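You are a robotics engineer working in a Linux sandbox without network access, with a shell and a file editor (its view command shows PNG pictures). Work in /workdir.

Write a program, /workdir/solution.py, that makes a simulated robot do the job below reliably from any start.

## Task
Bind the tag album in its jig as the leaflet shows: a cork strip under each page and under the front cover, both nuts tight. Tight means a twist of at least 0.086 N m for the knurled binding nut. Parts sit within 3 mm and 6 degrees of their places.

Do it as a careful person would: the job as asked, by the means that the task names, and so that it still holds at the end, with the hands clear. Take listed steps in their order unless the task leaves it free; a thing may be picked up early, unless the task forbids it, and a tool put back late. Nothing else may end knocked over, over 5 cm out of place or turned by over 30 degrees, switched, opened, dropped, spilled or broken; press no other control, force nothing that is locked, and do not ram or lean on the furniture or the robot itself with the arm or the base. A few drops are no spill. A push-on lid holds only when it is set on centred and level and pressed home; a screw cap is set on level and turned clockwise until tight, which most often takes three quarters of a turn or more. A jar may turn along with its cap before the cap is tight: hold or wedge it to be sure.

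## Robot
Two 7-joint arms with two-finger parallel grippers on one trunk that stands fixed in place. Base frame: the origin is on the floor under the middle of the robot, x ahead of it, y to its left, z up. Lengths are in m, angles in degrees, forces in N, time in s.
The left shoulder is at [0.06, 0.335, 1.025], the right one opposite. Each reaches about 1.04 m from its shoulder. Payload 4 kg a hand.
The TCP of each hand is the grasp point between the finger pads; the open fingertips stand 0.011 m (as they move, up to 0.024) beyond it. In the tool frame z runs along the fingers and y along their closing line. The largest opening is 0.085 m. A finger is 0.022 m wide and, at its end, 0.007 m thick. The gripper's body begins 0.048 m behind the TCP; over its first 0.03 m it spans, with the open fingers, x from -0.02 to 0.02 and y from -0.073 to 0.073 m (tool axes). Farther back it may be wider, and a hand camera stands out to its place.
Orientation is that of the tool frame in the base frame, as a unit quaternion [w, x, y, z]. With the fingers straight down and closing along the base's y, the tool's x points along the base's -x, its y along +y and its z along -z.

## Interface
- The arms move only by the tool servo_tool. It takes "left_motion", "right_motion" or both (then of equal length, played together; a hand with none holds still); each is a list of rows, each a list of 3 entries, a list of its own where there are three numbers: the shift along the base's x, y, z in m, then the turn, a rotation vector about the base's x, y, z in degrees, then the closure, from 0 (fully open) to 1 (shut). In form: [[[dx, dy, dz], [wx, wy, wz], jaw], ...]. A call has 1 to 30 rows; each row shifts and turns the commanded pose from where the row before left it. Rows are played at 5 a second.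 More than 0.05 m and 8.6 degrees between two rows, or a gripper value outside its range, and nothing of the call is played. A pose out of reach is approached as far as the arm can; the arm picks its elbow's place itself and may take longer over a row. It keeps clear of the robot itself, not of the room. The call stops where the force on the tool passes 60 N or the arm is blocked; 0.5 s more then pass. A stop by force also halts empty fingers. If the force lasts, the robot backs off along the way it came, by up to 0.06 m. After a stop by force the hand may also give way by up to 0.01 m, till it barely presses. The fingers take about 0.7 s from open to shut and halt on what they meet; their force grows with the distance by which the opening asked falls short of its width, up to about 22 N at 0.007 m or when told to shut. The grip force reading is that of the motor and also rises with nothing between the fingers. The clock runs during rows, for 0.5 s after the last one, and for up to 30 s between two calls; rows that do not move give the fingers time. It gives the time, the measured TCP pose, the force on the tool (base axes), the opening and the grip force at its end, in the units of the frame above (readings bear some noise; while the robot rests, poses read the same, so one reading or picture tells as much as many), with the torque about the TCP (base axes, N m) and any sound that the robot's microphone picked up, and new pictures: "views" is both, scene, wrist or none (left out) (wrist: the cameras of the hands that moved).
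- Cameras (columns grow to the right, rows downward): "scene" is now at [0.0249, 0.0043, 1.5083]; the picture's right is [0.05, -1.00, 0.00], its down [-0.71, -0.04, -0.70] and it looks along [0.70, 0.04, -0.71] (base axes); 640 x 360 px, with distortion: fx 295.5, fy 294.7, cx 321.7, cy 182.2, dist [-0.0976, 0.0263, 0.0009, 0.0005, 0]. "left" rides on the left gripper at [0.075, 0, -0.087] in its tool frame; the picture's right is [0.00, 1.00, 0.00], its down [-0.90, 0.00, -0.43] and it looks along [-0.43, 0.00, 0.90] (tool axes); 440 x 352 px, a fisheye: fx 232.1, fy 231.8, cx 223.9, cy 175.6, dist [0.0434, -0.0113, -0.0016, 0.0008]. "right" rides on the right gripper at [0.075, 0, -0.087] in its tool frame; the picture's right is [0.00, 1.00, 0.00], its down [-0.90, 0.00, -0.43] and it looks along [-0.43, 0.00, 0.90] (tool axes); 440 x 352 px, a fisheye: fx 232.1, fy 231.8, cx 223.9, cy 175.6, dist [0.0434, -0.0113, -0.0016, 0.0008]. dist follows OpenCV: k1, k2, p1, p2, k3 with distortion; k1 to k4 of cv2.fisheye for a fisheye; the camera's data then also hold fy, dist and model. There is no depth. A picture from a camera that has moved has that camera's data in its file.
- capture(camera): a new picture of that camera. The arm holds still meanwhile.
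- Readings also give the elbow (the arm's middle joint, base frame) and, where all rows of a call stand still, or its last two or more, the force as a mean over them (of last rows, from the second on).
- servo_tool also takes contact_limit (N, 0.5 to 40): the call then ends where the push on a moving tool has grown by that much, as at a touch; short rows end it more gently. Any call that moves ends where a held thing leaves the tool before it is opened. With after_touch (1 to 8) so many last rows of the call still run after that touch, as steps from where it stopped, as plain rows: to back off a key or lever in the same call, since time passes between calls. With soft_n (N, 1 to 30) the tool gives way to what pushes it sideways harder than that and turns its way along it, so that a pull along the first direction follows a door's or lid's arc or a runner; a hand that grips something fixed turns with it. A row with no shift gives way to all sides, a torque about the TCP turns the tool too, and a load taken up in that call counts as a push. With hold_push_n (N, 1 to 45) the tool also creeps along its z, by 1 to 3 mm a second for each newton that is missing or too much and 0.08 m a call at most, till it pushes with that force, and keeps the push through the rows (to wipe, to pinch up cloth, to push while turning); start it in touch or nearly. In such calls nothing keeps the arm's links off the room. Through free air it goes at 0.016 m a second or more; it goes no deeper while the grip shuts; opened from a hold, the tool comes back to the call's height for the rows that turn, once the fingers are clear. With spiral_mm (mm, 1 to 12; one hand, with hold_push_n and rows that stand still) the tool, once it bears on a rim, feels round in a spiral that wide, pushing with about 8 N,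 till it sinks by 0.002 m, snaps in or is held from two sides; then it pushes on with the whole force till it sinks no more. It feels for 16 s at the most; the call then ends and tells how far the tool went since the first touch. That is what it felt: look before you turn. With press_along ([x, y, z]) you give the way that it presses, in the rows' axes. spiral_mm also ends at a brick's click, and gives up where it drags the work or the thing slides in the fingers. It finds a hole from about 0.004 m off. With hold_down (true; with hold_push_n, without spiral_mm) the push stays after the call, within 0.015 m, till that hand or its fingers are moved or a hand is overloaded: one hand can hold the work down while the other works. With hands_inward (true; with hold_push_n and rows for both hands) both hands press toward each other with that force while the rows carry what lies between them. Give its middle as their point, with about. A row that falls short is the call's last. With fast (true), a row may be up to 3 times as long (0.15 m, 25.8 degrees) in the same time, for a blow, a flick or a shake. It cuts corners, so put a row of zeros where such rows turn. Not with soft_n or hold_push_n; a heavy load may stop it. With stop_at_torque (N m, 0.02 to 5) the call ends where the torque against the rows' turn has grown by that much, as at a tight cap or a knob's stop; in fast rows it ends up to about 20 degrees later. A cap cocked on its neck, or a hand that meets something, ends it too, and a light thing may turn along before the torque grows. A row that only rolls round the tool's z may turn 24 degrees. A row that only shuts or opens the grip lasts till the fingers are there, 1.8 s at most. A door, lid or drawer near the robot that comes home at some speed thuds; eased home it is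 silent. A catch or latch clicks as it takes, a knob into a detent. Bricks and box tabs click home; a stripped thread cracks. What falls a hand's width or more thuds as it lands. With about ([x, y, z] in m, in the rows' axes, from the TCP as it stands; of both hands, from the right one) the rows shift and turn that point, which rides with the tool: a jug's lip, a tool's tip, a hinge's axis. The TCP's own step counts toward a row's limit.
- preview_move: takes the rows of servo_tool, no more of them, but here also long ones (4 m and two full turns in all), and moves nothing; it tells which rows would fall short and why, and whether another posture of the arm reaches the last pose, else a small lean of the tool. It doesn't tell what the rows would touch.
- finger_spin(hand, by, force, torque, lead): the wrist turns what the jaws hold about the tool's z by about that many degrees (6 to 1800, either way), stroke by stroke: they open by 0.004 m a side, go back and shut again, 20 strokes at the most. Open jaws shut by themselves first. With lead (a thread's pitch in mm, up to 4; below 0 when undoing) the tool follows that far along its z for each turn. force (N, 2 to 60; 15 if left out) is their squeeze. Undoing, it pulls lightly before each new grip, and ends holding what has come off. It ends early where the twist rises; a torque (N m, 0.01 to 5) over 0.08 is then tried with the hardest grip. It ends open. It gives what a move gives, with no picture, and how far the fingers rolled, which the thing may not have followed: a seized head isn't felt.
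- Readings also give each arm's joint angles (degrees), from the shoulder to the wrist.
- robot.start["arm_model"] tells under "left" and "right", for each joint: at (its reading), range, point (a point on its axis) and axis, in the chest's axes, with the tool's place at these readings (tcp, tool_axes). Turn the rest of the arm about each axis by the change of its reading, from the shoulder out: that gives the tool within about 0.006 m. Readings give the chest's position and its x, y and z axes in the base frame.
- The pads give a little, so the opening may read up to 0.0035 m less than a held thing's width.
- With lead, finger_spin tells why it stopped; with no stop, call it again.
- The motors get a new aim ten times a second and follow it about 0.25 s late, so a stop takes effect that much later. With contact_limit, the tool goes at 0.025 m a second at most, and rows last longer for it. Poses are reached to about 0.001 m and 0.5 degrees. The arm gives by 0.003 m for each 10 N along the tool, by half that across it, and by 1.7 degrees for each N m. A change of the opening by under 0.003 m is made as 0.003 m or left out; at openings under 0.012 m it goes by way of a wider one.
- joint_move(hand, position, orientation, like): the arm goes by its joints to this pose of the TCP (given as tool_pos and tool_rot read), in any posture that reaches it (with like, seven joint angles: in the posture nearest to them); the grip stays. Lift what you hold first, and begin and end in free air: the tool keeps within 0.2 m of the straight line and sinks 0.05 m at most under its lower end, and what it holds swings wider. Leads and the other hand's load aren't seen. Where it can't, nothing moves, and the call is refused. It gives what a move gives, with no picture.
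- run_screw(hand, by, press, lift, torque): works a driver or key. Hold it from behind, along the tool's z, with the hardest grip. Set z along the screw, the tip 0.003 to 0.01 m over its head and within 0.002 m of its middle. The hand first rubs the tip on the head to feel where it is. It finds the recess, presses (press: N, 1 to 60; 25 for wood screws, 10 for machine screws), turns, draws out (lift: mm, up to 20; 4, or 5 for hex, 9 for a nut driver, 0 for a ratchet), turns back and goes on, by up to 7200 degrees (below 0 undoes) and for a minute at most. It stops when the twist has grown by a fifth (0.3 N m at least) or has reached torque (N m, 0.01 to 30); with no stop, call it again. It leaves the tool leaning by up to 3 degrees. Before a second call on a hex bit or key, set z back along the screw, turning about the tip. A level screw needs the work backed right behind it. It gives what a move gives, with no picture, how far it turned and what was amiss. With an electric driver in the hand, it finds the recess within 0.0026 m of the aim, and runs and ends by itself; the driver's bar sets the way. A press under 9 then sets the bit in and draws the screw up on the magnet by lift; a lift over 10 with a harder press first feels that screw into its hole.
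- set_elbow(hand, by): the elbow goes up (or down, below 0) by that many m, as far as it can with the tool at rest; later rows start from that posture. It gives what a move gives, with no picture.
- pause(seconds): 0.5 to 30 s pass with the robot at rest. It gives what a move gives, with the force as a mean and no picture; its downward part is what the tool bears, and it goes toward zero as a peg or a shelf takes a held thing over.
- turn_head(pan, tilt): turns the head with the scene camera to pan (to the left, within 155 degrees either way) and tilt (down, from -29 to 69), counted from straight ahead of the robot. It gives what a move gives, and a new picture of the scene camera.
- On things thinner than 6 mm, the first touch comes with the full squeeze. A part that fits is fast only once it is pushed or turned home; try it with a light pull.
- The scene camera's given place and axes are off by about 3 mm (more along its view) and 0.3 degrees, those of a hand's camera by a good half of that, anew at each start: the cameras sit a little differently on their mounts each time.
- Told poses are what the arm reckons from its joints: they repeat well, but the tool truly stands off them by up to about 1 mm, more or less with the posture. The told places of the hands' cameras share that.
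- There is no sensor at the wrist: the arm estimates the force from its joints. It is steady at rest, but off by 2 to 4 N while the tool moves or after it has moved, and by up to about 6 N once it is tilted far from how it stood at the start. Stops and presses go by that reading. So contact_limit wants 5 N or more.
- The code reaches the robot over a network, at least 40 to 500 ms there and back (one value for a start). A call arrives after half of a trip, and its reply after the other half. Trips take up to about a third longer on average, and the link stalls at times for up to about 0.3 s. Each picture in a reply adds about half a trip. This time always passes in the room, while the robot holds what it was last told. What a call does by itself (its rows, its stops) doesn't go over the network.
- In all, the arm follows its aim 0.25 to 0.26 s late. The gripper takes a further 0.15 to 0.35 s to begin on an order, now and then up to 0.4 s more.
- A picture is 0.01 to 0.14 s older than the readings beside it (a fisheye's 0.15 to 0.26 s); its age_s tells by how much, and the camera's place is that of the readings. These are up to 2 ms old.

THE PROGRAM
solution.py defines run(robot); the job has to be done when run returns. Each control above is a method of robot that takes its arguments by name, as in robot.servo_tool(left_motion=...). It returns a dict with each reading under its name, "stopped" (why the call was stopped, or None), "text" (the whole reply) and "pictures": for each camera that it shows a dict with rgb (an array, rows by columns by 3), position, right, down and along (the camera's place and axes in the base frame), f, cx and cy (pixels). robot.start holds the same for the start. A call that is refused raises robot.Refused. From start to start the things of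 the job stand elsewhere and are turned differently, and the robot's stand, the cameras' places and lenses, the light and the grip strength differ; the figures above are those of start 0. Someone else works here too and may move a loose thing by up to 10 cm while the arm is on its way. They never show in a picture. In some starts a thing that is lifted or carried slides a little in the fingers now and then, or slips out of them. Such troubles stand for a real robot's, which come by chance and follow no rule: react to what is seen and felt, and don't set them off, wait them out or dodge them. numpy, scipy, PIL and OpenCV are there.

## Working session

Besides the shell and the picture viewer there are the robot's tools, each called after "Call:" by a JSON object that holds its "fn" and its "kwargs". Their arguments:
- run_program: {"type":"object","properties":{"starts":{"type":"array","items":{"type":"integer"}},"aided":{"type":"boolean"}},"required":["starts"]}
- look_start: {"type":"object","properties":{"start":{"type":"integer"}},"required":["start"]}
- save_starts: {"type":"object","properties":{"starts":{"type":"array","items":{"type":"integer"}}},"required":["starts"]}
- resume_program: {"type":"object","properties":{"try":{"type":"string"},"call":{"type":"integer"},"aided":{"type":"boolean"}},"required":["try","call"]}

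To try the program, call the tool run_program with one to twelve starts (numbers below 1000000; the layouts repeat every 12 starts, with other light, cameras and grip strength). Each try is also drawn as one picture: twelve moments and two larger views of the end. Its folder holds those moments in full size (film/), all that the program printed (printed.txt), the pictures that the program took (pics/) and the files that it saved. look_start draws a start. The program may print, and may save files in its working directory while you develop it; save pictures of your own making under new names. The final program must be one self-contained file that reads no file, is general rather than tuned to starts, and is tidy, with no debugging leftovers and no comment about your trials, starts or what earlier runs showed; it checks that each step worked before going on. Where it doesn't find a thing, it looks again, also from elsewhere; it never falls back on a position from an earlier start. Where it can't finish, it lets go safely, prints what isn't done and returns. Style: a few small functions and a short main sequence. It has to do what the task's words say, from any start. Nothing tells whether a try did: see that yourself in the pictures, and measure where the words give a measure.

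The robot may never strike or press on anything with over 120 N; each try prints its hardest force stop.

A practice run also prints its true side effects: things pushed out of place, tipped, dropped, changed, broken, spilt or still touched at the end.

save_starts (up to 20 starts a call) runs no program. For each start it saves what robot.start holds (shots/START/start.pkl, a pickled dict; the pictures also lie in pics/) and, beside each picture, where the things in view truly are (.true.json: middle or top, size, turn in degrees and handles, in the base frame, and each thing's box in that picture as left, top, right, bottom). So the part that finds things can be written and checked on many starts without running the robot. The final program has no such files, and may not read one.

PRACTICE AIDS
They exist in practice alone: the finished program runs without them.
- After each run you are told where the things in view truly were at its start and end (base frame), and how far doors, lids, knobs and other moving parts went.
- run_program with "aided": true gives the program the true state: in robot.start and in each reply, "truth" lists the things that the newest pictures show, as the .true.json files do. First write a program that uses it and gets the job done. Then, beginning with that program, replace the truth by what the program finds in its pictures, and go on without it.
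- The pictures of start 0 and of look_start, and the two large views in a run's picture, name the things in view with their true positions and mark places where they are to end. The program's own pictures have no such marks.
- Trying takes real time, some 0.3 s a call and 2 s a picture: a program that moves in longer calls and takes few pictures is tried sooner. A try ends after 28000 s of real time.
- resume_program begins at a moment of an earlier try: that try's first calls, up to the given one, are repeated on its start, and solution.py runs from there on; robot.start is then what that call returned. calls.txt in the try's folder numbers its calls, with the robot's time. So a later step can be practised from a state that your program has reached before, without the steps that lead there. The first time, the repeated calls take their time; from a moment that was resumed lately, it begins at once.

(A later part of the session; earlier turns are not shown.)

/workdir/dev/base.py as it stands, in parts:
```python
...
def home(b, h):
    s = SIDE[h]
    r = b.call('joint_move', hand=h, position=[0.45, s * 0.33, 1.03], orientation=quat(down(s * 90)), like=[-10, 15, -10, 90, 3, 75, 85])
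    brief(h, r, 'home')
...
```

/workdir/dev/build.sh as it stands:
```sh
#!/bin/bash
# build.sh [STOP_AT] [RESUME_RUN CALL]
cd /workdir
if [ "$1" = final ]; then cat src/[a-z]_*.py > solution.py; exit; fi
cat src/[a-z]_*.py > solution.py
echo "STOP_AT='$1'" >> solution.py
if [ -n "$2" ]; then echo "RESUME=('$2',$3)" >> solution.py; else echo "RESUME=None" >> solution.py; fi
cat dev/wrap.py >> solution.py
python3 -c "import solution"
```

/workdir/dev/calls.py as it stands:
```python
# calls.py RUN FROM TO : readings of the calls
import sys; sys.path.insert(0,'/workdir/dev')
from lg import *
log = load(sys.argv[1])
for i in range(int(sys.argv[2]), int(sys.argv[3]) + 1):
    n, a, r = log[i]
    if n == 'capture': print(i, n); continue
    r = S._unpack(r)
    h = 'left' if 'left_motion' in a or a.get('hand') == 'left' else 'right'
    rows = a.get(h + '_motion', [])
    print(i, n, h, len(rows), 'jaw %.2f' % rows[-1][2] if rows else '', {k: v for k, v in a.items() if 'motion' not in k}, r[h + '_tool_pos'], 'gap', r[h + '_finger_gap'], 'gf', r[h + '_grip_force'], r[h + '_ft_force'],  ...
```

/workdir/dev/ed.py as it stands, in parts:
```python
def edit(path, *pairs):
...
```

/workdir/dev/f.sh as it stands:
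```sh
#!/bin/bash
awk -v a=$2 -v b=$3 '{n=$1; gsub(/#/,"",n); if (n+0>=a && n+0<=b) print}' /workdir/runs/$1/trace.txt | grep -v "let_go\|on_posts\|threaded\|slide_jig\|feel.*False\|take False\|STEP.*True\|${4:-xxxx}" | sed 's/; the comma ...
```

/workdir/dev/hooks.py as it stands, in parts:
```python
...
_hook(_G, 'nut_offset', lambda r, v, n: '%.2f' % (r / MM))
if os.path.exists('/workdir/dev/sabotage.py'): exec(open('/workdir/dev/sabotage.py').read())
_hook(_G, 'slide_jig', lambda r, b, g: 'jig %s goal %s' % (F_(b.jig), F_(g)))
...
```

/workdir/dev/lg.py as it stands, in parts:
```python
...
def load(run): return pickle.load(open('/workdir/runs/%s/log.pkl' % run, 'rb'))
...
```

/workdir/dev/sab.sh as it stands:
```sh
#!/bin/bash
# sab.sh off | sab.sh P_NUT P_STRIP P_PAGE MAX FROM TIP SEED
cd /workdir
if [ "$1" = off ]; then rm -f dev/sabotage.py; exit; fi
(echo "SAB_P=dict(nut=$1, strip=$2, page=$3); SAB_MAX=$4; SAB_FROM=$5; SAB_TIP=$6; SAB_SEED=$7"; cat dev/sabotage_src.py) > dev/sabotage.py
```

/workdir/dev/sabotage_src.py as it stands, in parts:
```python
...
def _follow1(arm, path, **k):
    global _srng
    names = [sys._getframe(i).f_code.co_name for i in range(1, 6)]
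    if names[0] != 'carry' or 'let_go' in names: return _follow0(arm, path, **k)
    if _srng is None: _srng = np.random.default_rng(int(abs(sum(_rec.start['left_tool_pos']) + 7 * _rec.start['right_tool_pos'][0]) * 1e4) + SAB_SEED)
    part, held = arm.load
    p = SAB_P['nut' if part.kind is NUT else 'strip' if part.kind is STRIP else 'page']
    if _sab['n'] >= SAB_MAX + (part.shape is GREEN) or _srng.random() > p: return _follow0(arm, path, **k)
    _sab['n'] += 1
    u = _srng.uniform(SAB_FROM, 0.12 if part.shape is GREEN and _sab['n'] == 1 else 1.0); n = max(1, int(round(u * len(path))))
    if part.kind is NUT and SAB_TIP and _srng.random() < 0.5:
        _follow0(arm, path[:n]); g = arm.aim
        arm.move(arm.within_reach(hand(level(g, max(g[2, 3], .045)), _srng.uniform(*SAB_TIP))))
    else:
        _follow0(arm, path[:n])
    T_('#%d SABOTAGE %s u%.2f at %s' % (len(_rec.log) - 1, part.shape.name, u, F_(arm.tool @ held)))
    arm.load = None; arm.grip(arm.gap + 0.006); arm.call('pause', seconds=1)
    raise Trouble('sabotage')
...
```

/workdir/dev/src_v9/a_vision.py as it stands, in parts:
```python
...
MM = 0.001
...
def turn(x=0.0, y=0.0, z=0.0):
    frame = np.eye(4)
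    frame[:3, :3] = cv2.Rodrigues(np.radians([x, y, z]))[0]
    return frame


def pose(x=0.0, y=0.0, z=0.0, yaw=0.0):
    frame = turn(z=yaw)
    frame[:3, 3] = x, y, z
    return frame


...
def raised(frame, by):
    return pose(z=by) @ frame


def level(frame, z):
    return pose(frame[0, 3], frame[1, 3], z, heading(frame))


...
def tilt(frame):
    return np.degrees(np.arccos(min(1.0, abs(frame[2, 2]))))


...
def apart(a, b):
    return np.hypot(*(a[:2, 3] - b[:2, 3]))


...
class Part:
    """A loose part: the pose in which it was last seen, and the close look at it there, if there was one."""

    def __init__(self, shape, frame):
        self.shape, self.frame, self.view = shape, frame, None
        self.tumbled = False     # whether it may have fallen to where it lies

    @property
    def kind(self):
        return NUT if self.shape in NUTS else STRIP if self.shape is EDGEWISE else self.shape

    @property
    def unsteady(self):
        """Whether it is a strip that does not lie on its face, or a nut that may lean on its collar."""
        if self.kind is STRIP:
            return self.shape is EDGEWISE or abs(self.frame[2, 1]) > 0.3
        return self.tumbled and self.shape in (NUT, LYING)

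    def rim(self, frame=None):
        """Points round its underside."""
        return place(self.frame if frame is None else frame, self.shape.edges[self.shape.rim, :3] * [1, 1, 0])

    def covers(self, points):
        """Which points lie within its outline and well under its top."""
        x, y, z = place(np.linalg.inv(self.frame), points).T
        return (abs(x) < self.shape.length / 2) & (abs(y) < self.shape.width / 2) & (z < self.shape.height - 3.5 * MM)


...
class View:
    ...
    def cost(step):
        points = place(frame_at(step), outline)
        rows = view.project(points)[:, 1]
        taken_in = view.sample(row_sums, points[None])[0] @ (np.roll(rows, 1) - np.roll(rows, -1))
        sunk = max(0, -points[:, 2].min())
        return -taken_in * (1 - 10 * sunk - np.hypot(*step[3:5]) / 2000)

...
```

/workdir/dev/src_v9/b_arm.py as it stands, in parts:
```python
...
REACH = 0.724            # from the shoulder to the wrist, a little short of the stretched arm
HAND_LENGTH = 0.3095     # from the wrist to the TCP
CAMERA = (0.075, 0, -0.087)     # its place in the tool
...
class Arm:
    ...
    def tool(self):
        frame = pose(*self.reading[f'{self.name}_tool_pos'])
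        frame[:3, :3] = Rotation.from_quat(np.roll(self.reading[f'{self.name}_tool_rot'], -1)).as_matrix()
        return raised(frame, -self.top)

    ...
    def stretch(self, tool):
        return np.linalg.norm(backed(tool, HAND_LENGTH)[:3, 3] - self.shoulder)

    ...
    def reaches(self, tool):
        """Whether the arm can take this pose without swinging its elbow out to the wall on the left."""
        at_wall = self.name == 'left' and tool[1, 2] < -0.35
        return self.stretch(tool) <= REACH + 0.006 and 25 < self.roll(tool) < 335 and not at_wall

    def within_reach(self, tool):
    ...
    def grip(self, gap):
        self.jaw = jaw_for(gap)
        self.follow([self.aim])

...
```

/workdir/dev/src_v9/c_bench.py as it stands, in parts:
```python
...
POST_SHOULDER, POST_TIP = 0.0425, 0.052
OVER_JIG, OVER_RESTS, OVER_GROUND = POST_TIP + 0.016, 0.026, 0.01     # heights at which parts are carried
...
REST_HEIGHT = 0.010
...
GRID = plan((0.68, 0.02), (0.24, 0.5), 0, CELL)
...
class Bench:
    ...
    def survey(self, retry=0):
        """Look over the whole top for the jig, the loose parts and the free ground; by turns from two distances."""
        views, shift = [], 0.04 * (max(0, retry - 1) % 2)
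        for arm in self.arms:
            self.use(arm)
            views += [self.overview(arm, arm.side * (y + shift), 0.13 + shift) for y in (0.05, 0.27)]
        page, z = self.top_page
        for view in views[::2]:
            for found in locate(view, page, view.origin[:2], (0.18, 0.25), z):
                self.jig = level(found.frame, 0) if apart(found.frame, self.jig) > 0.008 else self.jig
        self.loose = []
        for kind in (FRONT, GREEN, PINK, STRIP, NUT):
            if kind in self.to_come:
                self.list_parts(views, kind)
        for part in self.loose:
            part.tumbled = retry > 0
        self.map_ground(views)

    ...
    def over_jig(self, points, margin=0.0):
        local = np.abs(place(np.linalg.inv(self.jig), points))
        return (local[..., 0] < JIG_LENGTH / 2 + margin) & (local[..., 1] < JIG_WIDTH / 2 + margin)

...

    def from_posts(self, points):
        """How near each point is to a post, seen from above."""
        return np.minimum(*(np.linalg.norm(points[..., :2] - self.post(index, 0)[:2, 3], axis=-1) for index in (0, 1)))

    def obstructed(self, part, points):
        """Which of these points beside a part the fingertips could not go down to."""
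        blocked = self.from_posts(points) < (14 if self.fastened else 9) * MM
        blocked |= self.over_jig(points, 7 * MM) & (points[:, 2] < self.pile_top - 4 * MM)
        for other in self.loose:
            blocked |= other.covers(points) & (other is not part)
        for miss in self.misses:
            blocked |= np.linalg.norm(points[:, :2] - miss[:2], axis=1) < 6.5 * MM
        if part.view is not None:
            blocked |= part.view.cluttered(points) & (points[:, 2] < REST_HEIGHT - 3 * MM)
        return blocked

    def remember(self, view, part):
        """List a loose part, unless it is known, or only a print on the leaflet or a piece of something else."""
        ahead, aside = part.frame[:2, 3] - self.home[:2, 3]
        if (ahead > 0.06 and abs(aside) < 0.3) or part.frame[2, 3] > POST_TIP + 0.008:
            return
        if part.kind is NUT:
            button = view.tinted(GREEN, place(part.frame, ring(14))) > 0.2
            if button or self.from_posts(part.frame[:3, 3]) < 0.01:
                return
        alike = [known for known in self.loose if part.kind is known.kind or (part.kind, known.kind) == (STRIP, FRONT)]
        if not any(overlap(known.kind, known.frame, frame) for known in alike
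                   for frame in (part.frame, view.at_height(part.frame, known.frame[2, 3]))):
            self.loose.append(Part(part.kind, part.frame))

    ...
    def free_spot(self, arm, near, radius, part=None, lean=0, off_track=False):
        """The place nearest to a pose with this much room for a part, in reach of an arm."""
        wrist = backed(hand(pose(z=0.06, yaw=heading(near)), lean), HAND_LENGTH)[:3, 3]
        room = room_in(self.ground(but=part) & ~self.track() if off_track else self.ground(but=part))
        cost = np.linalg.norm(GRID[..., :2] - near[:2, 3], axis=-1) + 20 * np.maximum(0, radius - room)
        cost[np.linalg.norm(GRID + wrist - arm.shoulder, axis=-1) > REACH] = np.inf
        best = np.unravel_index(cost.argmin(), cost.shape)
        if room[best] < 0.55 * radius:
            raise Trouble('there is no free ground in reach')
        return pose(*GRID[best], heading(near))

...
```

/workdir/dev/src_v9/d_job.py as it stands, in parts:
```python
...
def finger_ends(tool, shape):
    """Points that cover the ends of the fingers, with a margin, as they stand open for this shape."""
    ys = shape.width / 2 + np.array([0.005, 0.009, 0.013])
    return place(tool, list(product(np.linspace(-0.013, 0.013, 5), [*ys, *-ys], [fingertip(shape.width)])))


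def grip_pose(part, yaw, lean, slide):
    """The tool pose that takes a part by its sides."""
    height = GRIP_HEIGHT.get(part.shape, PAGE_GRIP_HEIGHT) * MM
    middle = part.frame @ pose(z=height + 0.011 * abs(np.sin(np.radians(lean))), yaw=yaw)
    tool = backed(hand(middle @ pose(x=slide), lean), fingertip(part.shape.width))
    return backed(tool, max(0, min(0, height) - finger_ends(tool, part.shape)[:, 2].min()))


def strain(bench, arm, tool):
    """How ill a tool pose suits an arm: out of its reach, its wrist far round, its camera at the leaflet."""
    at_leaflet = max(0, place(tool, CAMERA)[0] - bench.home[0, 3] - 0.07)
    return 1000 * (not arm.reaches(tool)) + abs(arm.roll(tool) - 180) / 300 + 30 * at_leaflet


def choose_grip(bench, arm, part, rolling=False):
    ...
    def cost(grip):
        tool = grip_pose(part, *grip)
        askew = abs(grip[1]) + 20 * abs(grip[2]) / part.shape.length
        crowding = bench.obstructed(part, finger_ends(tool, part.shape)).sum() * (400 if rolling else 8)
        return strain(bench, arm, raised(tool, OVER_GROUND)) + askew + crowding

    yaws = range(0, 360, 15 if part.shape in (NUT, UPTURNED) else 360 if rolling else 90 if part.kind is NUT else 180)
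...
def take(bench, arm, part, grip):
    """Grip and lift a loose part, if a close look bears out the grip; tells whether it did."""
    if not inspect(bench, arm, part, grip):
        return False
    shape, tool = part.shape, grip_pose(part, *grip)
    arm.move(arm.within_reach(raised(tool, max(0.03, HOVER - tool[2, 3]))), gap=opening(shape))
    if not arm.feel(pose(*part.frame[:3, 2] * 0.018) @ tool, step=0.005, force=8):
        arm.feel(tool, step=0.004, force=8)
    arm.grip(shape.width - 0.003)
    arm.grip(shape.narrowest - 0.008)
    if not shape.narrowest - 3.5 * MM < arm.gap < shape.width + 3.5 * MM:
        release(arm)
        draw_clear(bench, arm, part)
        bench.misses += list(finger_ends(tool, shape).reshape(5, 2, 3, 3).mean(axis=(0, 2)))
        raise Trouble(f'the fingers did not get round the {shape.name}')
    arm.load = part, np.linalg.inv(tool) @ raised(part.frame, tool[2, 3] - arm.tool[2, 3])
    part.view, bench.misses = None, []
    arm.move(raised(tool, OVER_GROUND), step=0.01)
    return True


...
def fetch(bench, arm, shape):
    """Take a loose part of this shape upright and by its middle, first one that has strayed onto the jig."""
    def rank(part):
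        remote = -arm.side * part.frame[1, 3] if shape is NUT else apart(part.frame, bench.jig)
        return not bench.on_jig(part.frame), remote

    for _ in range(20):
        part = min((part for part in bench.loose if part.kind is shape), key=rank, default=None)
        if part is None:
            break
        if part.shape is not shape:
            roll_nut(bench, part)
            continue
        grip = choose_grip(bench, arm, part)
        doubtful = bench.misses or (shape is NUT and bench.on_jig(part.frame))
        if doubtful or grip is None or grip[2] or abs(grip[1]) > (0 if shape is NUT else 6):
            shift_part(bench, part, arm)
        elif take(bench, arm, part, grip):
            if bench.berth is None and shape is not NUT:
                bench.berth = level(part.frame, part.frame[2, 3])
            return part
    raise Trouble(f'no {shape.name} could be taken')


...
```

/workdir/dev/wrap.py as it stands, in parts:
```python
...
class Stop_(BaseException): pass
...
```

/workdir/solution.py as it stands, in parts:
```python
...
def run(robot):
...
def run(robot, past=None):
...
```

```bash
cd /workdir; cat > /tmp/e.py <<'EOF'
import sys; sys.path.insert(0,'/workdir/dev')
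from ed import edit
edit('src/a_vision.py',
 ('''    def rim(self, frame=None):
''', '''    @property
    def footing(self):
        """The plane for the fingertips: its underside, or one through its lower edge with half of a steep roll."""
        roll = np.degrees(np.arcsin(self.frame[2, 1]))
        half = roll / 2 if abs(roll) > 18 else 0
        return self.frame @ turn(x=-half) @ pose(z=-self.shape.width / 2 * abs(np.sin(np.radians(half))))

    def rim(self, frame=None):
'''))
edit('src/b_arm.py',
 ('''HAND_LENGTH = 0.3095''', '''ACROSS = 0.15            # how far a hand may go over to the other arm's side
HAND_LENGTH = 0.3095'''),
 ('''        """Whether the arm can take this pose without swinging its elbow out to the wall on the left."""
        at_wall = self.name == 'left' and tool[1, 2] < -0.35
        return self.stretch(tool) <= REACH + 0.006 and 25 < self.roll(tool) < 335 and not at_wall
''', '''        """Whether the arm can take this pose, clear of the other hand and with its elbow off the wall on the left."""
        clear = self.side * tool[1, 3] > -ACROSS and (self.name == 'right' or tool[1, 2] > -0.35)
        return clear and self.stretch(tool) <= REACH + 0.006 and 25 < self.roll(tool) < 335
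'''))
edit('src/c_bench.py',
 ('''                self.jig = level(found.frame, 0) if apart(found.frame, self.jig) > 0.008 else self.jig
''', '''                if apart(found.frame, self.jig) > 0.008 and not self.at_leaflet(found.frame):
                    self.jig = level(found.frame, 0)
'''),
 ('''    def from_posts(self, points):
''', '''    def at_leaflet(self, frame):
        ahead, aside = frame[:2, 3] - self.home[:2, 3]
        return ahead > 0.06 and abs(aside) < 0.3

    def from_posts(self, points):
'''),
 ('''        ahead, aside = part.frame[:2, 3] - self.home[:2, 3]
        if (ahead > 0.06 and abs(aside) < 0.3) or part.frame[2, 3] > POST_TIP + 0.008:
''', '''        if self.at_leaflet(part.frame) or part.frame[2, 3] > POST_TIP + 0.008:
'''),
 ('''        best = np.unravel_index(cost.argmin(), cost.shape)
''', '''        cost[arm.side * GRID[..., 1] < 0.02 - ACROSS] = np.inf
        best = np.unravel_index(cost.argmin(), cost.shape)
'''))
edit('src/d_job.py',
 ("middle = part.frame @ pose(z=height", "middle = part.footing @ pose(z=height"),
 ("pose(*part.frame[:3, 2] * 0.018) @ tool", "pose(*part.footing[:3, 2] * 0.018) @ tool"),
 ("@ raised(part.frame, tool[2, 3] - arm.tool[2, 3])", "@ raised(part.footing, tool[2, 3] - arm.tool[2, 3])"),
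 ("doubtful = bench.misses or (shape", "doubtful = bench.misses or tilt(part.frame) > 12 or (shape"))
EOF
python3 /tmp/e.py; dev/build.sh "" runs/030_start1 256; sed -n 250,262p runs/030_start1/calls.txt | cut -c1-150; cat dev/hooks.py | head -40
```

```text
250 495.5 s servo_tool
251 497.2 s servo_tool
252 498.3 s servo_tool
253 499.5 s servo_tool
254 506.3 s servo_tool
255 507.9 s servo_tool
256 509.8 s pause
257 511.0 s servo_tool
258 514.3 s servo_tool
259 515.8 s pause
260 516.2 s capture
261 518.5 s servo_tool
262 520.0 s pause
def P_(p): return p.shape.name[:3] + '[%d %d %d y%d t%d]' % (*(p.frame[:3, 3] / MM), heading(p.frame), tilt(p.frame))
_hook(Bench, 'survey', lambda r, b, *a, **k: 'jig ' + F_(b.jig) + ' ' + ' '.join(P_(p) for p in b.loose))
_hook(Bench, 'choose_spot', lambda r, b: F_(b.spot))
_hook(Arm, 'touch', lambda r, a, s: '%s %.2f at %s' % (a.name, r / MM, F_(s)))
_hook(Arm, 'feel', lambda r, a, g, **k: '%s %s off %s F %s' % (a.name, r, F_(a.tool, g), a.reading[a.name + '_ft_force']))
_hook(Arm, 'work_down', lambda r, a, t, h, f, g, *x, **k: 'z %.2f floor %.1f goal %.1f' % (r / MM, f / MM, g / MM))
_hook(_G, 'tune_camera', lambda r, b, a: '%s top %.4f offset %s jig %s %s' % (a.name, a.top, np.round(a.camera_offset / MM, 2), F_(b.jig), _true(BACK, b.jig)))
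_hook(_G, 'look_again', lambda r, b, v, p: '%s %s %s %s %s' % (r, p.shape.name, F_(p.frame), _true(p.kind, p.frame), np.round(v.debug[:3], 3) if hasattr(v, 'debug') else 'q%.2f' % _share[0]))
_hook(_G, 'take', lambda r, b, a, p, g: '%s %s %s gap %.4f' % (r, a.name, np.round(g, 2), a.gap))
_hook(_G, 'on_posts', lambda r, b, v, s, z: '%s q%.2f %s %s' % (s.name, _share[0], F_(r), _true(s, r)))
_hook(_G, 'threaded', lambda r, b, v, s: '%s %s q%.2f' % (r, s.name, _share[0]))
_hook(_G, 'see_held', lambda r, a: 'q%.2f %s hand %s %s' % (_share[0], F_(r), F_(a.load[1] @ np.diag([-1., 1, -1, 1]) @ pose(yaw=180 * (a.load[1][1, 1] < 0)), np.eye(4)), _true(a.load[0].kind, r)))
_hook(Arm, 'rub', lambda r, a, t, rad: '%.1f off %s F %s' % (rad / MM, F_(a.tool, t), a.reading[a.name + '_ft_force']))
_hook(_G, 'press_down', lambda r, b, a, s: '')
_hook(_G, 'let_go', lambda r, b: '')
_hook(_G, 'set_down', lambda r, b, a, s: F_(s))
_hook(_G, 'roll_nut', lambda r, b, n: P_(n))
_hook(_G, 'nut_on_post', lambda r, b, a, t: '%s gap %.4f' % (r, a.gap))
_hook(_G, 'start_nut', lambda r, b, a, i: 'q%.2f tool %s post %s' % (_share[0], F_(a.tool), F_(b.post(i, 0))))
_hook(_G, 'spin', lambda r, a, by: '%s %s tool %s' % (by, r, F_(a.tool)))
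_hook(_G, 'attempt', lambda r, b, s, *a, **k: 'STEP %s %s %s' % (s.__name__, [getattr(x, 'name', x) for x in a], r))
_T0 = Trouble.__init__
def _T1(s, *a): _T0(s, *a); T_('#%d %.0fs TROUBLE' % (len(_rec.log) - 1, _rec.clock), *a)
Trouble.__init__ = _T1
_hook(_G, 'nut_offset', lambda r, v, n: '%.2f' % (r / MM))
if os.path.exists('/workdir/dev/sabotage.py'): exec(open('/workdir/dev/sabotage.py').read())
_hook(_G, 'slide_jig', lambda r, b, g: 'jig %s goal %s' % (F_(b.jig), F_(g)))
_hook(_G, 'draw_clear', lambda r, b, a, p: 'tool %s F %s' % (F_(a.tool), a.reading[a.name + '_ft_force']))
_hook(_G, 'inspect', lambda r, b, a, p, g: '%s %s %s blocked %d' % (r, a.name, np.round(g, 3), b.obstructed(p, finger_ends(grip_pose(p, *g), p.shape)).sum()))
if os.path.exists('/workdir/dev/scenario.py'): exec(open('/workdir/dev/scenario.py').read())
```

```bash
cd /workdir; cat > dev/scenario.py <<'EOF'
_add0 = add_layer
def add_layer(bench, shape):
    if len(bench.pile) >= 3: raise Stop_()
    return _add0(bench, shape)
EOF
dev/build.sh "" runs/030_start1 256
```

```text
(no output)
```

Call:
{"fn": "resume_program", "kwargs": {"try": "030_start1", "call": 256, "aided": true}}

```text
start 1: the program ran to its end; ended at 911 s after 178 calls; force stops 0; side effects: album jig was pushed out of place; picture: runs/031_start1/film.png
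truly, at the start (base frame, m): cork strip middle [0.669, -0.138, 0.812], turned 26.0 degrees; green page middle [0.656, 0.379, 0.814], turned -180.0 degrees; cork strip middle [0.689, -0.178, 0.812], turned 26.0 degrees; pink page middle [0.657, 0.209, 0.814], turned -180.0 degrees; cork strip middle [0.708, -0.219, 0.812], turned 26.0 degrees; brown front cover middle [0.657, 0.294, 0.811], turned -180.0 degrees; knurled binding nut middle [0.639, 0.026, 0.806], turned 30.0 degrees; knurled binding nut middle [0.65, 0.084, 0.806], turned -114.0 degrees; strip rest middle [0.689, -0.178, 0.805], turned -64.0 degrees
truly, at the end (base frame, m): cork strip middle [0.666, -0.022, 0.823], turned 90.0 degrees; green page middle [0.646, -0.012, 0.829], turned -90.0 degrees; cork strip middle [0.689, -0.178, 0.812], turned 26.0 degrees; pink page middle [0.657, 0.209, 0.814], turned -180.0 degrees; cork strip middle [0.708, -0.219, 0.812], turned 26.0 degrees; brown front cover middle [0.657, 0.296, 0.811], turned -180.0 degrees; knurled binding nut middle [0.594, 0.091, 0.806], turned 28.0 degrees; knurled binding nut middle [0.605, 0.122, 0.806], turned -115.0 degrees; blue back cover middle [0.646, -0.012, 0.835], turned -90.0 degrees; binding jig middle [0.646, -0.012, 0.811], turned -90.0 degrees; strip rest middle [0.689, -0.178, 0.805], turned -64.0 degrees; album leaflet middle [0.879, 0.053, 0.94], turned -86.0 degrees; page rest middle [0.657, 0.294, 0.805], turned -90.0 degrees; sheet of pink paper middle [0.47, -0.63, 0.76], its own corners [[0.366, -0.555, 0.76], [0.374, -0.715, 0.76], [0.574, -0.705, 0.76], [0.566, -0.545, 0.76]], 100% lying open; middle left small parts cabinet drawer middle [0.825, -0.605, 0.897], slid to 0.0 (shut 0.0, open 0.125);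 top left small parts cabinet drawer middle [0.825, -0.605, 0.994], slid to 0.0 (shut 0.0, open 0.125)
truly, parts that move: middle left small parts cabinet drawer slides from 0 (shut) to 125 (open) mm: 0 at the start, 0 to 0 on the way, 0 at the end; top left small parts cabinet drawer slides from 0 (shut) to 125 (open) mm: 0 at the start, 0 to 0 on the way, 0 at the end; bottom left small parts cabinet drawer slides from 0 (shut) to 125 (open) mm: 0 at the start, 0 to 0 on the way, 0 at the end; right low cupboard door turns from 0 (shut) to 108 (open) degrees: 0 at the start, 0 to 0 on the way, 0 at the end; left low cupboard door turns from 0 (shut) to 108 (open) degrees: 0 at the start, 0 to 0 on the way, 0 at the end
Trouble: sabotage.
Trouble: sabotage.
Trouble: sabotage.
Trouble: the green page slipped out of the fingers.
Trouble: the green page slipped out of the fingers.
Trouble: the green page slipped out of the fingers.
stopped for development
```

```bash
cd /workdir; dev/f.sh 031_start1 256 440 xxxx 190; python3 dev/calls.py 031_start1 276 292
```

```text
#256 TROUBLE sabotage
#269 survey jig [645.1 -12.3 0.0 y-89.77 t0.00] fro[657 296 9 y-179 t2] gre[641 0 39 y-89 t30] pin[657 209 9 y-179 t0] cor[690 -177 8 y25 t0] cor[710 -218 7 y25 t0] nut[605 122 0 y0 t0] nut[
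#276 look_again True green page [640.4 0.0 35.0 y-90.94 t34.52] true 639 0 21 y-90 t34 q0.93
#276 inspect False left [1.8e+02 3.0e+00 4.0e-02] blocked 15
#280 look_again True green page [640.4 -0.3 35.6 y-90.31 t35.33] true 639 0 21 y-90 t34 q0.91
#280 inspect True left [ 1.8e+02 -3.6e+01  3.0e-02] blocked 8
   #286 servo_tool: stopped in row 2 (left hand): the held thing left the tool
#286 TROUBLE the green page slipped out of the fingers
#302 survey jig [645.1 -12.3 0.0 y-89.77 t0.00] fro[656 295 9 y-179 t1] gre[638 0 36 y-100 t34] pin[657 209 9 y-179 t1] cor[691 -178 7 y25 t0] cor[710 -219 7 y25 t0] nut[605 122 0 y0 t0] nut
#310 look_again True green page [637.6 0.6 34.8 y-101.70 t34.55] true 636 1 18 y-100 t34 q0.91
#310 inspect False left [ 1.8e+02 -1.5e+01 -3.0e-02] blocked 5
#314 look_again True green page [638.0 0.8 34.5 y-101.76 t34.20] true 636 1 18 y-100 t34 q0.93
#314 inspect True left [ 1.8e+02  3.0e+00 -3.0e-02] blocked 7
#320 take True left [ 1.8e+02  3.0e+00 -3.0e-02] gap 0.0532
   #322 servo_tool: stopped in row 25 (left hand): the held thing left the tool
#322 TROUBLE the green page slipped out of the fingers
#337 survey jig [645.1 -12.3 0.0 y-89.77 t0.00] fro[657 296 7 y179 t1] gre[644 260 11 y-40 t1] pin[657 209 7 y-179 t2] cor[690 -177 7 y25 t0] cor[710 -218 6 y25 t0] nut[605 121 0 y0 t0] nut[
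#344 look_again True green page [643.9 258.9 16.0 y-40.56 t3.13] true 644 259 13 y-41 t3 q0.97
#344 inspect True left [180.   0.   0.] blocked 0
#350 take True left [180.   0.   0.] gap 0.0560
   #352 servo_tool: stopped in row 20 (left hand): the held thing left the tool
#352 TROUBLE the green page slipped out of the fingers
#366 survey jig [645.8 -12.1 0.0 y-90.06 t0.00] fro[656 295 8 y-179 t2] gre[651 59 29 y-80 t27] pin[657 209 10 y-179 t1] cor[710 -218 8 y25 t0] cor[690 -178 7 y25 t0] nut[605 121 0 y0 t0] nu
#374 look_again True green page [651.7 60.2 29.9 y-79.60 t27.94] true 651 62 -3 y-86 t28 q0.96
#374 inspect True left [ 1.8e+02 -3.0e+00 -2.0e-02] blocked 0
#380 take True left [ 1.8e+02 -3.0e+00 -2.0e-02] gap 0.0560
#387 set_down [677.2 379.5 28.1 y-179.64 t3.00]
#401 look_again True green page [655.2 378.1 10.0 y0.41 t0.00] true 655 378 10 y1 t0 q0.99
#401 inspect True left [180.   0.   0.] blocked 0
#407 take True left [180.   0.   0.] gap 0.0560
#413 see_held q0.97 [645.4 -11.9 67.4 y-90.10 t0.36] hand [0.05 0.39 18.11 | -0.25 0.06 -0.07] true 646 -12 68 y-90 t0
#417 see_held q0.96 [646.1 -12.2 48.5 y-90.07 t0.16] hand [0.17 0.47 18.32 | -0.25 -0.04 -0.09] true 646 -12 49 y-90 t1
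#417 work_down z 48.58 floor 48.5 goal 50.0
#420 see_held q0.91 [646.8 -12.5 42.4 y-90.07 t0.63] hand [0.41 0.41 17.86 | -0.02 -0.01 -0.09] true 647 -12 42 y-90 t1
#421 rub 1.5 off [0.32 -0.19 1.12 | 0.23 0.07 -0.12] F [-2.0, 0.3, -2.0]
#424 see_held q0.90 [646.5 -11.3 38.5 y-90.17 t0.03] hand [0.18 0.17 18.17 | -0.08 -0.05 0.01] true 647 -11 39 y-90 t0
#424 work_down z 38.56 floor 39.0 goal 40.6
#429 work_down z 24.50 floor 22.0 goal 25.3
#430 press_down 
276 capture
277 servo_tool left 1 jaw 0.18 {} [0.6411, 0.0006, 0.8961] gap 0.07 gf 0.0 [-1.3, -0.1, 0.0] 
278 servo_tool left 1 jaw 0.18 {} [0.6402, 0.0002, 0.8889] gap 0.07 gf 0.0 [-0.2, 0.3, 0.5] 
279 pause right 0  {'seconds': 0.5} [0.5539, -0.3097, 1.0025] gap 0.0853 gf 0.0 [0.3, 0.2, 2.8] 
280 capture
281 servo_tool left 6 jaw 0.25 {} [0.6367, 0.018, 0.8886] gap 0.064 gf 0.0 [-1.3, 0.2, -2.1] 
282 servo_tool left 5 jaw 0.25 {'contact_limit': 8} [0.631, 0.0179, 0.865] gap 0.064 gf 0.1 [0.3, 0.0, -1.2] 
283 servo_tool left 5 jaw 0.25 {'contact_limit': 8} [0.6361, 0.0178, 0.8475] gap 0.064 gf 1.1 [-2.6, -0.4, -1.2] 
284 servo_tool left 1 jaw 0.38 {} [0.6386, 0.0171, 0.8517] gap 0.054 gf 2.3 [0.1, -1.9, 4.3] 
285 servo_tool left 1 jaw 0.44 {} [0.6386, 0.0169, 0.852] gap 0.0535 gf 20.3 [-0.8, -2.2, 3.8] 
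286 servo_tool left 2 jaw 0.44 {} [0.6374, 0.0186, 0.8576] gap 0.048 gf 1.4 [0.2, -0.9, -2.3] stopped in row 2 (left hand): the held thing left 
287 servo_tool left 1 jaw 0.29 {} [0.6367, 0.0183, 0.8618] gap 0.06 gf 0.0 [-0.8, -1.0, -1.5] 
288 servo_tool left 1 jaw 0.29 {} [0.6376, 0.019, 0.8782] gap 0.06 gf 0.1 [-0.8, 0.4, -2.5] 
289 servo_tool left 1 jaw 0.29 {} [0.6374, 0.0183, 0.8956] gap 0.06 gf 0.0 [-0.2, -0.7, -2.9] 
290 servo_tool left 13 jaw 0.00 {} [0.5933, 0.0497, 1.0012] gap 0.0853 gf 0.1 [0.2, 0.8, -0.7] 
291 pause right 0  {'seconds': 0.5} [0.554, -0.3096, 1.0025] gap 0.0853 gf 0.0 [-1.0, 1.0, 1.5] 
292 capture
```

```bash
cd /workdir; cat > /tmp/e.py <<'EOF'
import sys; sys.path.insert(0,'/workdir/dev')
from ed import edit
edit('src/c_bench.py',
 ('''        blocked |= self.over_jig(points, 7 * MM) & (points[:, 2] < self.pile_top - 4 * MM)
''', '''        for margin, height in ((7 * MM, REST_HEIGHT), (-8 * MM, self.pile_top - 4 * MM)):     # the jig, the pile
            blocked |= self.over_jig(points, margin) & (points[:, 2] < height)
'''))
EOF
python3 /tmp/e.py; dev/build.sh "" runs/030_start1 256; python3 dev/t13.py 030_start11:699
```

```text
030_start11 #699 2s pile 7
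```

Call:
{"fn": "resume_program", "kwargs": {"try": "030_start1", "call": 256, "aided": true}}

```text
start 1: the program ran to its end; ended at 701 s after 81 calls; force stops 0; side effects: album jig was pushed out of place; picture: runs/032_start1/film.png
truly, at the start (base frame, m): cork strip middle [0.669, -0.138, 0.812], turned 26.0 degrees; green page middle [0.656, 0.379, 0.814], turned -180.0 degrees; cork strip middle [0.689, -0.178, 0.812], turned 26.0 degrees; pink page middle [0.657, 0.209, 0.814], turned -180.0 degrees; cork strip middle [0.708, -0.219, 0.812], turned 26.0 degrees; brown front cover middle [0.657, 0.294, 0.811], turned -180.0 degrees; knurled binding nut middle [0.639, 0.026, 0.806], turned 30.0 degrees; knurled binding nut middle [0.65, 0.084, 0.806], turned -114.0 degrees; strip rest middle [0.689, -0.178, 0.805], turned -64.0 degrees
truly, at the end (base frame, m): cork strip middle [0.665, -0.022, 0.823], turned 90.0 degrees; green page middle [0.645, -0.012, 0.829], turned -90.0 degrees; cork strip middle [0.689, -0.178, 0.812], turned 26.0 degrees; pink page middle [0.657, 0.209, 0.814], turned -180.0 degrees; cork strip middle [0.708, -0.219, 0.812], turned 26.0 degrees; brown front cover middle [0.657, 0.296, 0.811], turned -180.0 degrees; knurled binding nut middle [0.594, 0.091, 0.806], turned 28.0 degrees; knurled binding nut middle [0.605, 0.122, 0.806], turned -115.0 degrees; blue back cover middle [0.645, -0.012, 0.835], turned -90.0 degrees; binding jig middle [0.645, -0.012, 0.811], turned -90.0 degrees; strip rest middle [0.689, -0.178, 0.805], turned -64.0 degrees; album leaflet middle [0.879, 0.053, 0.94], turned -86.0 degrees; page rest middle [0.657, 0.294, 0.805], turned -90.0 degrees; sheet of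 pink paper middle [0.47, -0.63, 0.76], its own corners [[0.366, -0.555, 0.76], [0.374, -0.715, 0.76], [0.574, -0.705, 0.76], [0.566, -0.545, 0.76]], 100% lying open; middle left small parts cabinet drawer middle [0.825, -0.605, 0.897], slid to 0.0 (shut 0.0, open 0.125); top left small parts cabinet drawer middle [0.825, -0.605, 0.994], slid to 0.0 (shut 0.0, open 0.125)
truly, parts that move: middle left small parts cabinet drawer slides from 0 (shut) to 125 (open) mm: 0 at the start, 0 to 0 on the way, 0 at the end; top left small parts cabinet drawer slides from 0 (shut) to 125 (open) mm: 0 at the start, 0 to 0 on the way, 0 at the end
Trouble: sabotage.
Trouble: sabotage.
Trouble: sabotage.
stopped for development
```

```bash
cd /workdir; dev/f.sh 032_start1 256 320 xxxx 150 | head -12; rm dev/scenario.py; dev/build.sh "" runs/030_start7 607; cat > dev/replay.py <<'EOF'
import sys, pickle; sys.path.insert(0, '/workdir')
import solution as S
past = pickle.load(open('/workdir/runs/%s/log.pkl' % sys.argv[1], 'rb'))[:int(sys.argv[2]) + 1]
try: S.run(None, past)
except SystemExit as e: print(e)
EOF
time python3 dev/replay.py 030_start7 607 > /tmp/rp.txt; diff <(grep "take \|set_down" /tmp/rp.txt) <(grep "take \|set_down" runs/030_start7/trace.txt) | head; tail -3 /tmp/rp.txt
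```

```text
#256 TROUBLE sabotage
#269 survey jig [645.1 -12.3 0.0 y-89.77 t0.00] fro[656 296 8 y-179 t0] gre[641 0 39 y-90 t31] pin[657 209 9 y-179 t0] cor[691 -177 6 y25 t0] cor[710 
#276 look_again True green page [640.4 -0.1 35.4 y-90.74 t34.86] true 639 0 21 y-90 t34 q0.93
#276 inspect True left [180.   0.   0.] blocked 0
#282 take True left [180.   0.   0.] gap 0.0545
#290 set_down [656.0 380.1 29.7 y-179.64 t0.00]
#304 look_again True green page [657.7 380.2 10.0 y-0.64 t0.00] true 658 380 10 y-1 t0 q1.00
#304 inspect True left [180.   0.   0.] blocked 0
#310 take True left [180.   0.   0.] gap 0.0560
#316 see_held q0.96 [645.1 -11.4 67.5 y-89.87 t0.41] hand [-0.35 0.37 18.25 | -0.57 -0.01 0.03] true 645 -12 68 y-90 t0
#318 feel left True off [0.28 -0.68 -2.34 | -0.01 -0.09 -0.03] F [-0.4, 2.7, -0.7]
#320 see_held q0.94 [646.6 -13.0 50.7 y-89.82 t0.11] hand [0.28 0.21 18.39 | -0.65 0.00 -0.02] true 647 -13 51 y-90 t0
18c18
< #490 818s take False right [1.8e+02 3.3e+01 4.0e-02] gap 0.0000
---
> #490 818s take False right [1.8e+02 0.0e+00 4.0e-02] gap 0.0000
23a24,29
> #611 1006s take False left [180   0   0] gap 0.0703
> #638 1053s take False left [180   0   0] gap 0.0699
> #665 1101s take False left [180   0   0] gap 0.0699
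> #692 1148s take False left [180   0   0] gap 0.0707
> #719 1196s take False left [180   0   0] gap 0.0703
#606 999s feel left False off [-0.22 -0.10 -0.31 | -0.08 -0.08 -0.15] F [1.1, 1.7, 0.1]
#607 1001s nut_on_post False gap 0.0118
replay ended
real	1m10.449s
user	1m9.755s
sys	0m1.000s
```

```bash
cd /workdir; cat > /tmp/e.py <<'EOF'
import sys; sys.path.insert(0,'/workdir/dev')
from ed import edit
edit('src/d_job.py',
 ('''def strain(bench, arm, tool):
''', '''def crowding(bench, part, grip):
    """How many points of the fingers' ends would meet something beside the part, whatever the hand's lean."""
    yaw, _, slide = grip
    return bench.obstructed(part, finger_ends(grip_pose(part, yaw, 0, slide), part.shape)).sum()


def strain(bench, arm, tool):
'''),
 ('''        tool = grip_pose(part, *grip)
        askew = abs(grip[1]) + 20 * abs(grip[2]) / part.shape.length
        crowding = bench.obstructed(part, finger_ends(tool, part.shape)).sum() * (400 if rolling else 8)
        return strain(bench, arm, raised(tool, OVER_GROUND)) + askew + crowding
''', '''        tool = raised(grip_pose(part, *grip), OVER_GROUND)
        askew = abs(grip[1]) + 20 * abs(grip[2]) / part.shape.length
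        return strain(bench, arm, tool) + askew + crowding(bench, part, grip) * (400 if rolling else 8)
'''),
 ('''    tool = grip_pose(part, *grip)
    crowded = unseen and bench.obstructed(part, finger_ends(tool, part.shape)).any()
    return steady and not crowded and arm.reaches(raised(tool, OVER_GROUND))
''', '''    crowded = unseen and crowding(bench, part, grip)
    return steady and not crowded and arm.reaches(raised(grip_pose(part, *grip), OVER_GROUND))
'''))
EOF
python3 /tmp/e.py; dev/build.sh "" runs/030_start7 607; time python3 dev/replay.py 030_start7 607 > /tmp/rp.txt; diff <(grep "take \|set_down" /tmp/rp.txt) <(grep "take \|set_down" runs/030_start7/trace.txt) | head -5; tail -3 /tmp/rp.txt
```

```text
23a24,29
> #611 1006s take False left [180   0   0] gap 0.0703
> #638 1053s take False left [180   0   0] gap 0.0699
> #665 1101s take False left [180   0   0] gap 0.0699
> #692 1148s take False left [180   0   0] gap 0.0707
#606 999s feel left False off [-0.22 -0.10 -0.31 | -0.08 -0.08 -0.15] F [1.1, 1.7, 0.1]
#607 1001s nut_on_post False gap 0.0118
replay ended
real	1m18.169s
user	1m17.326s
sys	0m1.138s
```

Call:
{"fn": "resume_program", "kwargs": {"try": "030_start7", "call": 607, "aided": true}}

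```text
start 7: the program ran to its end; ended at 1857 s after 285 calls; force stops 0; side effects: none; picture: runs/033_start7/film.png
truly, at the start (base frame, m): cork strip middle [0.702, -0.204, 0.812], turned -13.0 degrees; green page middle [0.708, 0.299, 0.814], turned 172.0 degrees; cork strip middle [0.692, -0.247, 0.812], turned -13.0 degrees; pink page middle [0.684, 0.131, 0.814], turned 172.0 degrees; cork strip middle [0.683, -0.291, 0.812], turned -13.0 degrees; brown front cover middle [0.696, 0.215, 0.811], turned 172.0 degrees; knurled binding nut middle [0.628, -0.118, 0.806], turned 145.0 degrees; knurled binding nut middle [0.654, -0.052, 0.806], turned -79.0 degrees; strip rest middle [0.692, -0.247, 0.805], turned -103.0 degrees
truly, at the end (base frame, m): cork strip middle [0.743, -0.05, 0.823], turned 90.0 degrees; green page middle [0.723, -0.04, 0.829], turned -90.0 degrees; cork strip middle [0.743, -0.05, 0.831], turned 90.0 degrees; pink page middle [0.723, -0.04, 0.837], turned -90.0 degrees; cork strip middle [0.743, -0.05, 0.839], turned 90.0 degrees; brown front cover middle [0.723, -0.04, 0.843], turned -90.0 degrees; knurled binding nut middle [0.743, -0.01, 0.851], turned 55.0 degrees; knurled binding nut middle [0.743, -0.09, 0.851], turned -122.0 degrees; strip rest middle [0.692, -0.247, 0.805], turned -103.0 degrees; page rest middle [0.696, 0.215, 0.805], turned -98.0 degrees; blue back cover middle [0.723, -0.04, 0.835], turned -90.0 degrees; binding jig middle [0.723, -0.04, 0.811], turned -90.0 degrees; album leaflet middle [0.884, -0.021, 0.94], turned -91.0 degrees; sheet of pink paper middle [0.47, -0.68, 0.76], its own corners [[0.366, -0.605, 0.76], [0.374, -0.765, 0.76], [0.574, -0.755, 0.76], [0.566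, -0.595, 0.76]], 100% lying open; middle left small parts cabinet drawer middle [0.825, -0.655, 0.897], slid to 0.0 (shut 0.0, open 0.125); top left small parts cabinet drawer middle [0.825, -0.655, 0.994], slid to 0.0 (shut 0.0, open 0.125)
truly, parts that move: middle left small parts cabinet drawer slides from 0 (shut) to 125 (open) mm: 0 at the start, 0 to 0 on the way, 0 at the end; top left small parts cabinet drawer slides from 0 (shut) to 125 (open) mm: 0 at the start, 0 to 0 on the way, 0 at the end; right low cupboard door turns from 0 (shut) to 108 (open) degrees: 0 at the start, 0 to 0 on the way, 0 at the end; left low cupboard door turns from 0 (shut) to 108 (open) degrees: 0 at the start, 0 to 0 on the way, 0 at the end; bottom left small parts cabinet drawer slides from 0 (shut) to 125 (open) mm: 0 at the start, 0 to 0 on the way, 0 at the end
Trouble: the fingers did not get round the nut.
Trouble: sabotage.
Trouble: sabotage.
Trouble: sabotage.
Trouble: sabotage.
Trouble: sabotage.
Trouble: sabotage.
The album is bound and both nuts are tight.
```

```bash
cd /workdir; dev/f.sh 033_start7 607 900 "see_held\|rub\|work_down\|feel" 130 | head -70; rm -rf dev/src_v10; cp -r src dev/src_v10; sed -i "s/SAB_MAX + (part.shape is GREEN)/SAB_MAX/; s/u = _srng.uniform(SAB_FROM, 0.12 if part.shape is GREEN and _sab\['n'\] == 1 else 1.0)/u = _srng.uniform(SAB_FROM, 1.0)/" dev/sabotage_src.py; dev/sab.sh 0.0 0.4 0.85 1 0.7 None 11; dev/build.sh fasten; grep -n "SAB_FROM" solution.py
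```

```text
#607 nut_on_post False gap 0.0118
#611 look_again False upturned nut [606.6 265.8 0.0 y-0.00 t0.00] true 606 266 0 y62 t180 q0.98
#611 inspect False left [180   0   0] blocked 0
#615 look_again True upturned nut [606.5 265.9 0.0 y-0.00 t0.00] true 606 266 0 y62 t180 q0.98
#615 inspect True left [180   0   0] blocked 0
#621 take True left [180   0   0] gap 0.0201
#623 SABOTAGE upturned nut u0.14 at [605.4 207.4 25.7 y-4.70 t0.26]
#625 TROUBLE sabotage
#641 survey jig [647.8 -11.5 0.0 y-90.23 t0.00] nut[619 -137 0 y0 t0] nut[606 208 0 y0 t0]
#648 nut_on_post False gap 0.0122
#652 look_again False upturned nut [605.4 208.7 0.0 y-0.00 t0.00] true 606 208 0 y59 t180 q0.98
#652 inspect False left [165   0   0] blocked 0
#656 look_again True upturned nut [605.7 208.5 0.0 y-0.00 t0.00] true 606 208 0 y59 t180 q0.98
#656 inspect True left [165   0   0] blocked 0
#662 take True left [165   0   0] gap 0.0194
#669 set_down [712.0 56.0 24.6 y164.77 t0.00]
#669 roll_nut upt[712 56 0 y0 t0]
#674 look_again True upturned nut [712.0 55.7 0.0 y-0.00 t0.00]  q0.98
#674 inspect True right [195   9   0] blocked 0
#680 take True right [195   9   0] gap 0.0194
#687 set_down [634.4 -176.3 25.9 y-175.00 t9.00]
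#687 roll_nut upt[638 -175 0 y-10 t0]
#692 look_again True nut [619.7 -137.6 0.0 y-0.00 t0.00] true 620 -138 0 y146 t0 q0.98
#697 draw_clear tool [619.8 -137.9 36.2 y135.04 t3.88] F [1.7, 1.0, 3.1]
#697 inspect False left [135   3   0] blocked 0
#701 look_again True nut [620.1 -138.2 0.0 y-0.00 t0.00] true 620 -138 0 y146 t0 q0.98
#701 inspect True left [135   3   0] blocked 0
#707 take True left [135   3   0] gap 0.0198
#714 set_down [599.1 -123.1 27.3 y135.00 t3.00]
#718 look_again True nut [600.0 -124.2 0.0 y-0.00 t0.00] true 600 -124 0 y147 t0 q0.98
#718 inspect True left [135   0   0] blocked 0
#724 take True left [135   0   0] gap 0.0198
#729 nut_offset -0.60
#731 start_nut q0.96 tool [667.5 17.9 76.1 y89.92 t0.32] post [667.6 18.3 0.0 y-90.19 t0.00]
   #732 finger_spin: fingers rolled: 800.0
#732 spin 800 False tool [667.9 18.2 75.4 y8.95 t0.16]
   #734 finger_spin: fingers rolled: 800.0
#734 spin 800 False tool [667.7 18.1 69.8 y108.71 t0.62]
   #736 finger_spin: fingers rolled: 570.0 / stopped: the twist at the wrist rose to the torque asked for
#736 spin 800 True tool [667.7 17.2 70.0 y112.33 t0.11]
   #737 finger_spin: fingers rolled: 2.0 / stopped: the twist at the wrist rose to the torque asked for
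#737 spin 180 True tool [668.7 17.5 70.1 y106.83 t0.34]
#745 touch left 57.20 at [668.6 17.4 57.0 y106.83 t0.00]
#753 nut_on_post False gap 0.0122
#757 look_again True upturned nut [639.5 -175.6 0.0 y-10.00 t0.00] true 638 -176 0 y50 t180 q0.96
#757 inspect True right [210 -20   0] blocked 0
#763 take True right [210 -20   0] gap 0.0201
#770 set_down [642.5 -182.0 22.4 y-100.00 t62.00]
#770 roll_nut lyi[646 -161 0 y-100 t0]
#774 look_again True lying nut [646.1 -162.9 0.0 y-102.00 t0.00] true 645 -164 -4 y170 t90 q0.96
#779 draw_clear tool [647.0 -163.2 42.0 y170.02 t0.16] F [-0.1, -0.7, 3.6]
#779 inspect False right [  0 -20   0] blocked 0
#779 roll_nut lyi[646 -162 0 y-102 t0]
#783 look_again True lying nut [644.7 -162.7 0.0 y-102.00 t0.00] true 643 -164 -4 y170 t90 q0.96
#783 inspect True right [  0 -20   0] blocked 0
#789 take True right [  0 -20   0] gap 0.0194
#791 SABOTAGE lying nut u0.37 at [645.9 -156.0 13.3 y-100.94 t29.72]
#793 TROUBLE sabotage
#810 survey jig [649.2 -11.8 0.0 y-90.32 t0.00] nut[641 -177 0 y0 t0]
#816 nut_on_post False gap 0.0122
#820 look_again True nut [641.9 -178.1 0.0 y-0.00 t0.00] true 641 -178 0 y-150 t0 q0.97
#825 draw_clear tool [641.9 -178.5 35.4 y-164.83 t0.11] F [-0.1, -1.1, 4.7]
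#825 inspect False right [195   0   0] blocked 0
#829 look_again True nut [641.9 -178.4 0.0 y-0.00 t0.00] true 641 -178 0 y-150 t0 q0.97
#829 inspect True right [195   0   0] blocked 0
#835 take True right [195   0   0] gap 0.0194
#840 nut_offset -0.20
#842 start_nut q0.95 tool [668.2 -61.2 74.3 y-90.16 t0.11] post [668.8 -62.0 0.0 y-90.29 t0.00]
   #843 finger_spin: fingers rolled: 800.0
#843 spin 800 False tool [666.9 -62.5 72.9 y-170.60 t0.32]
```

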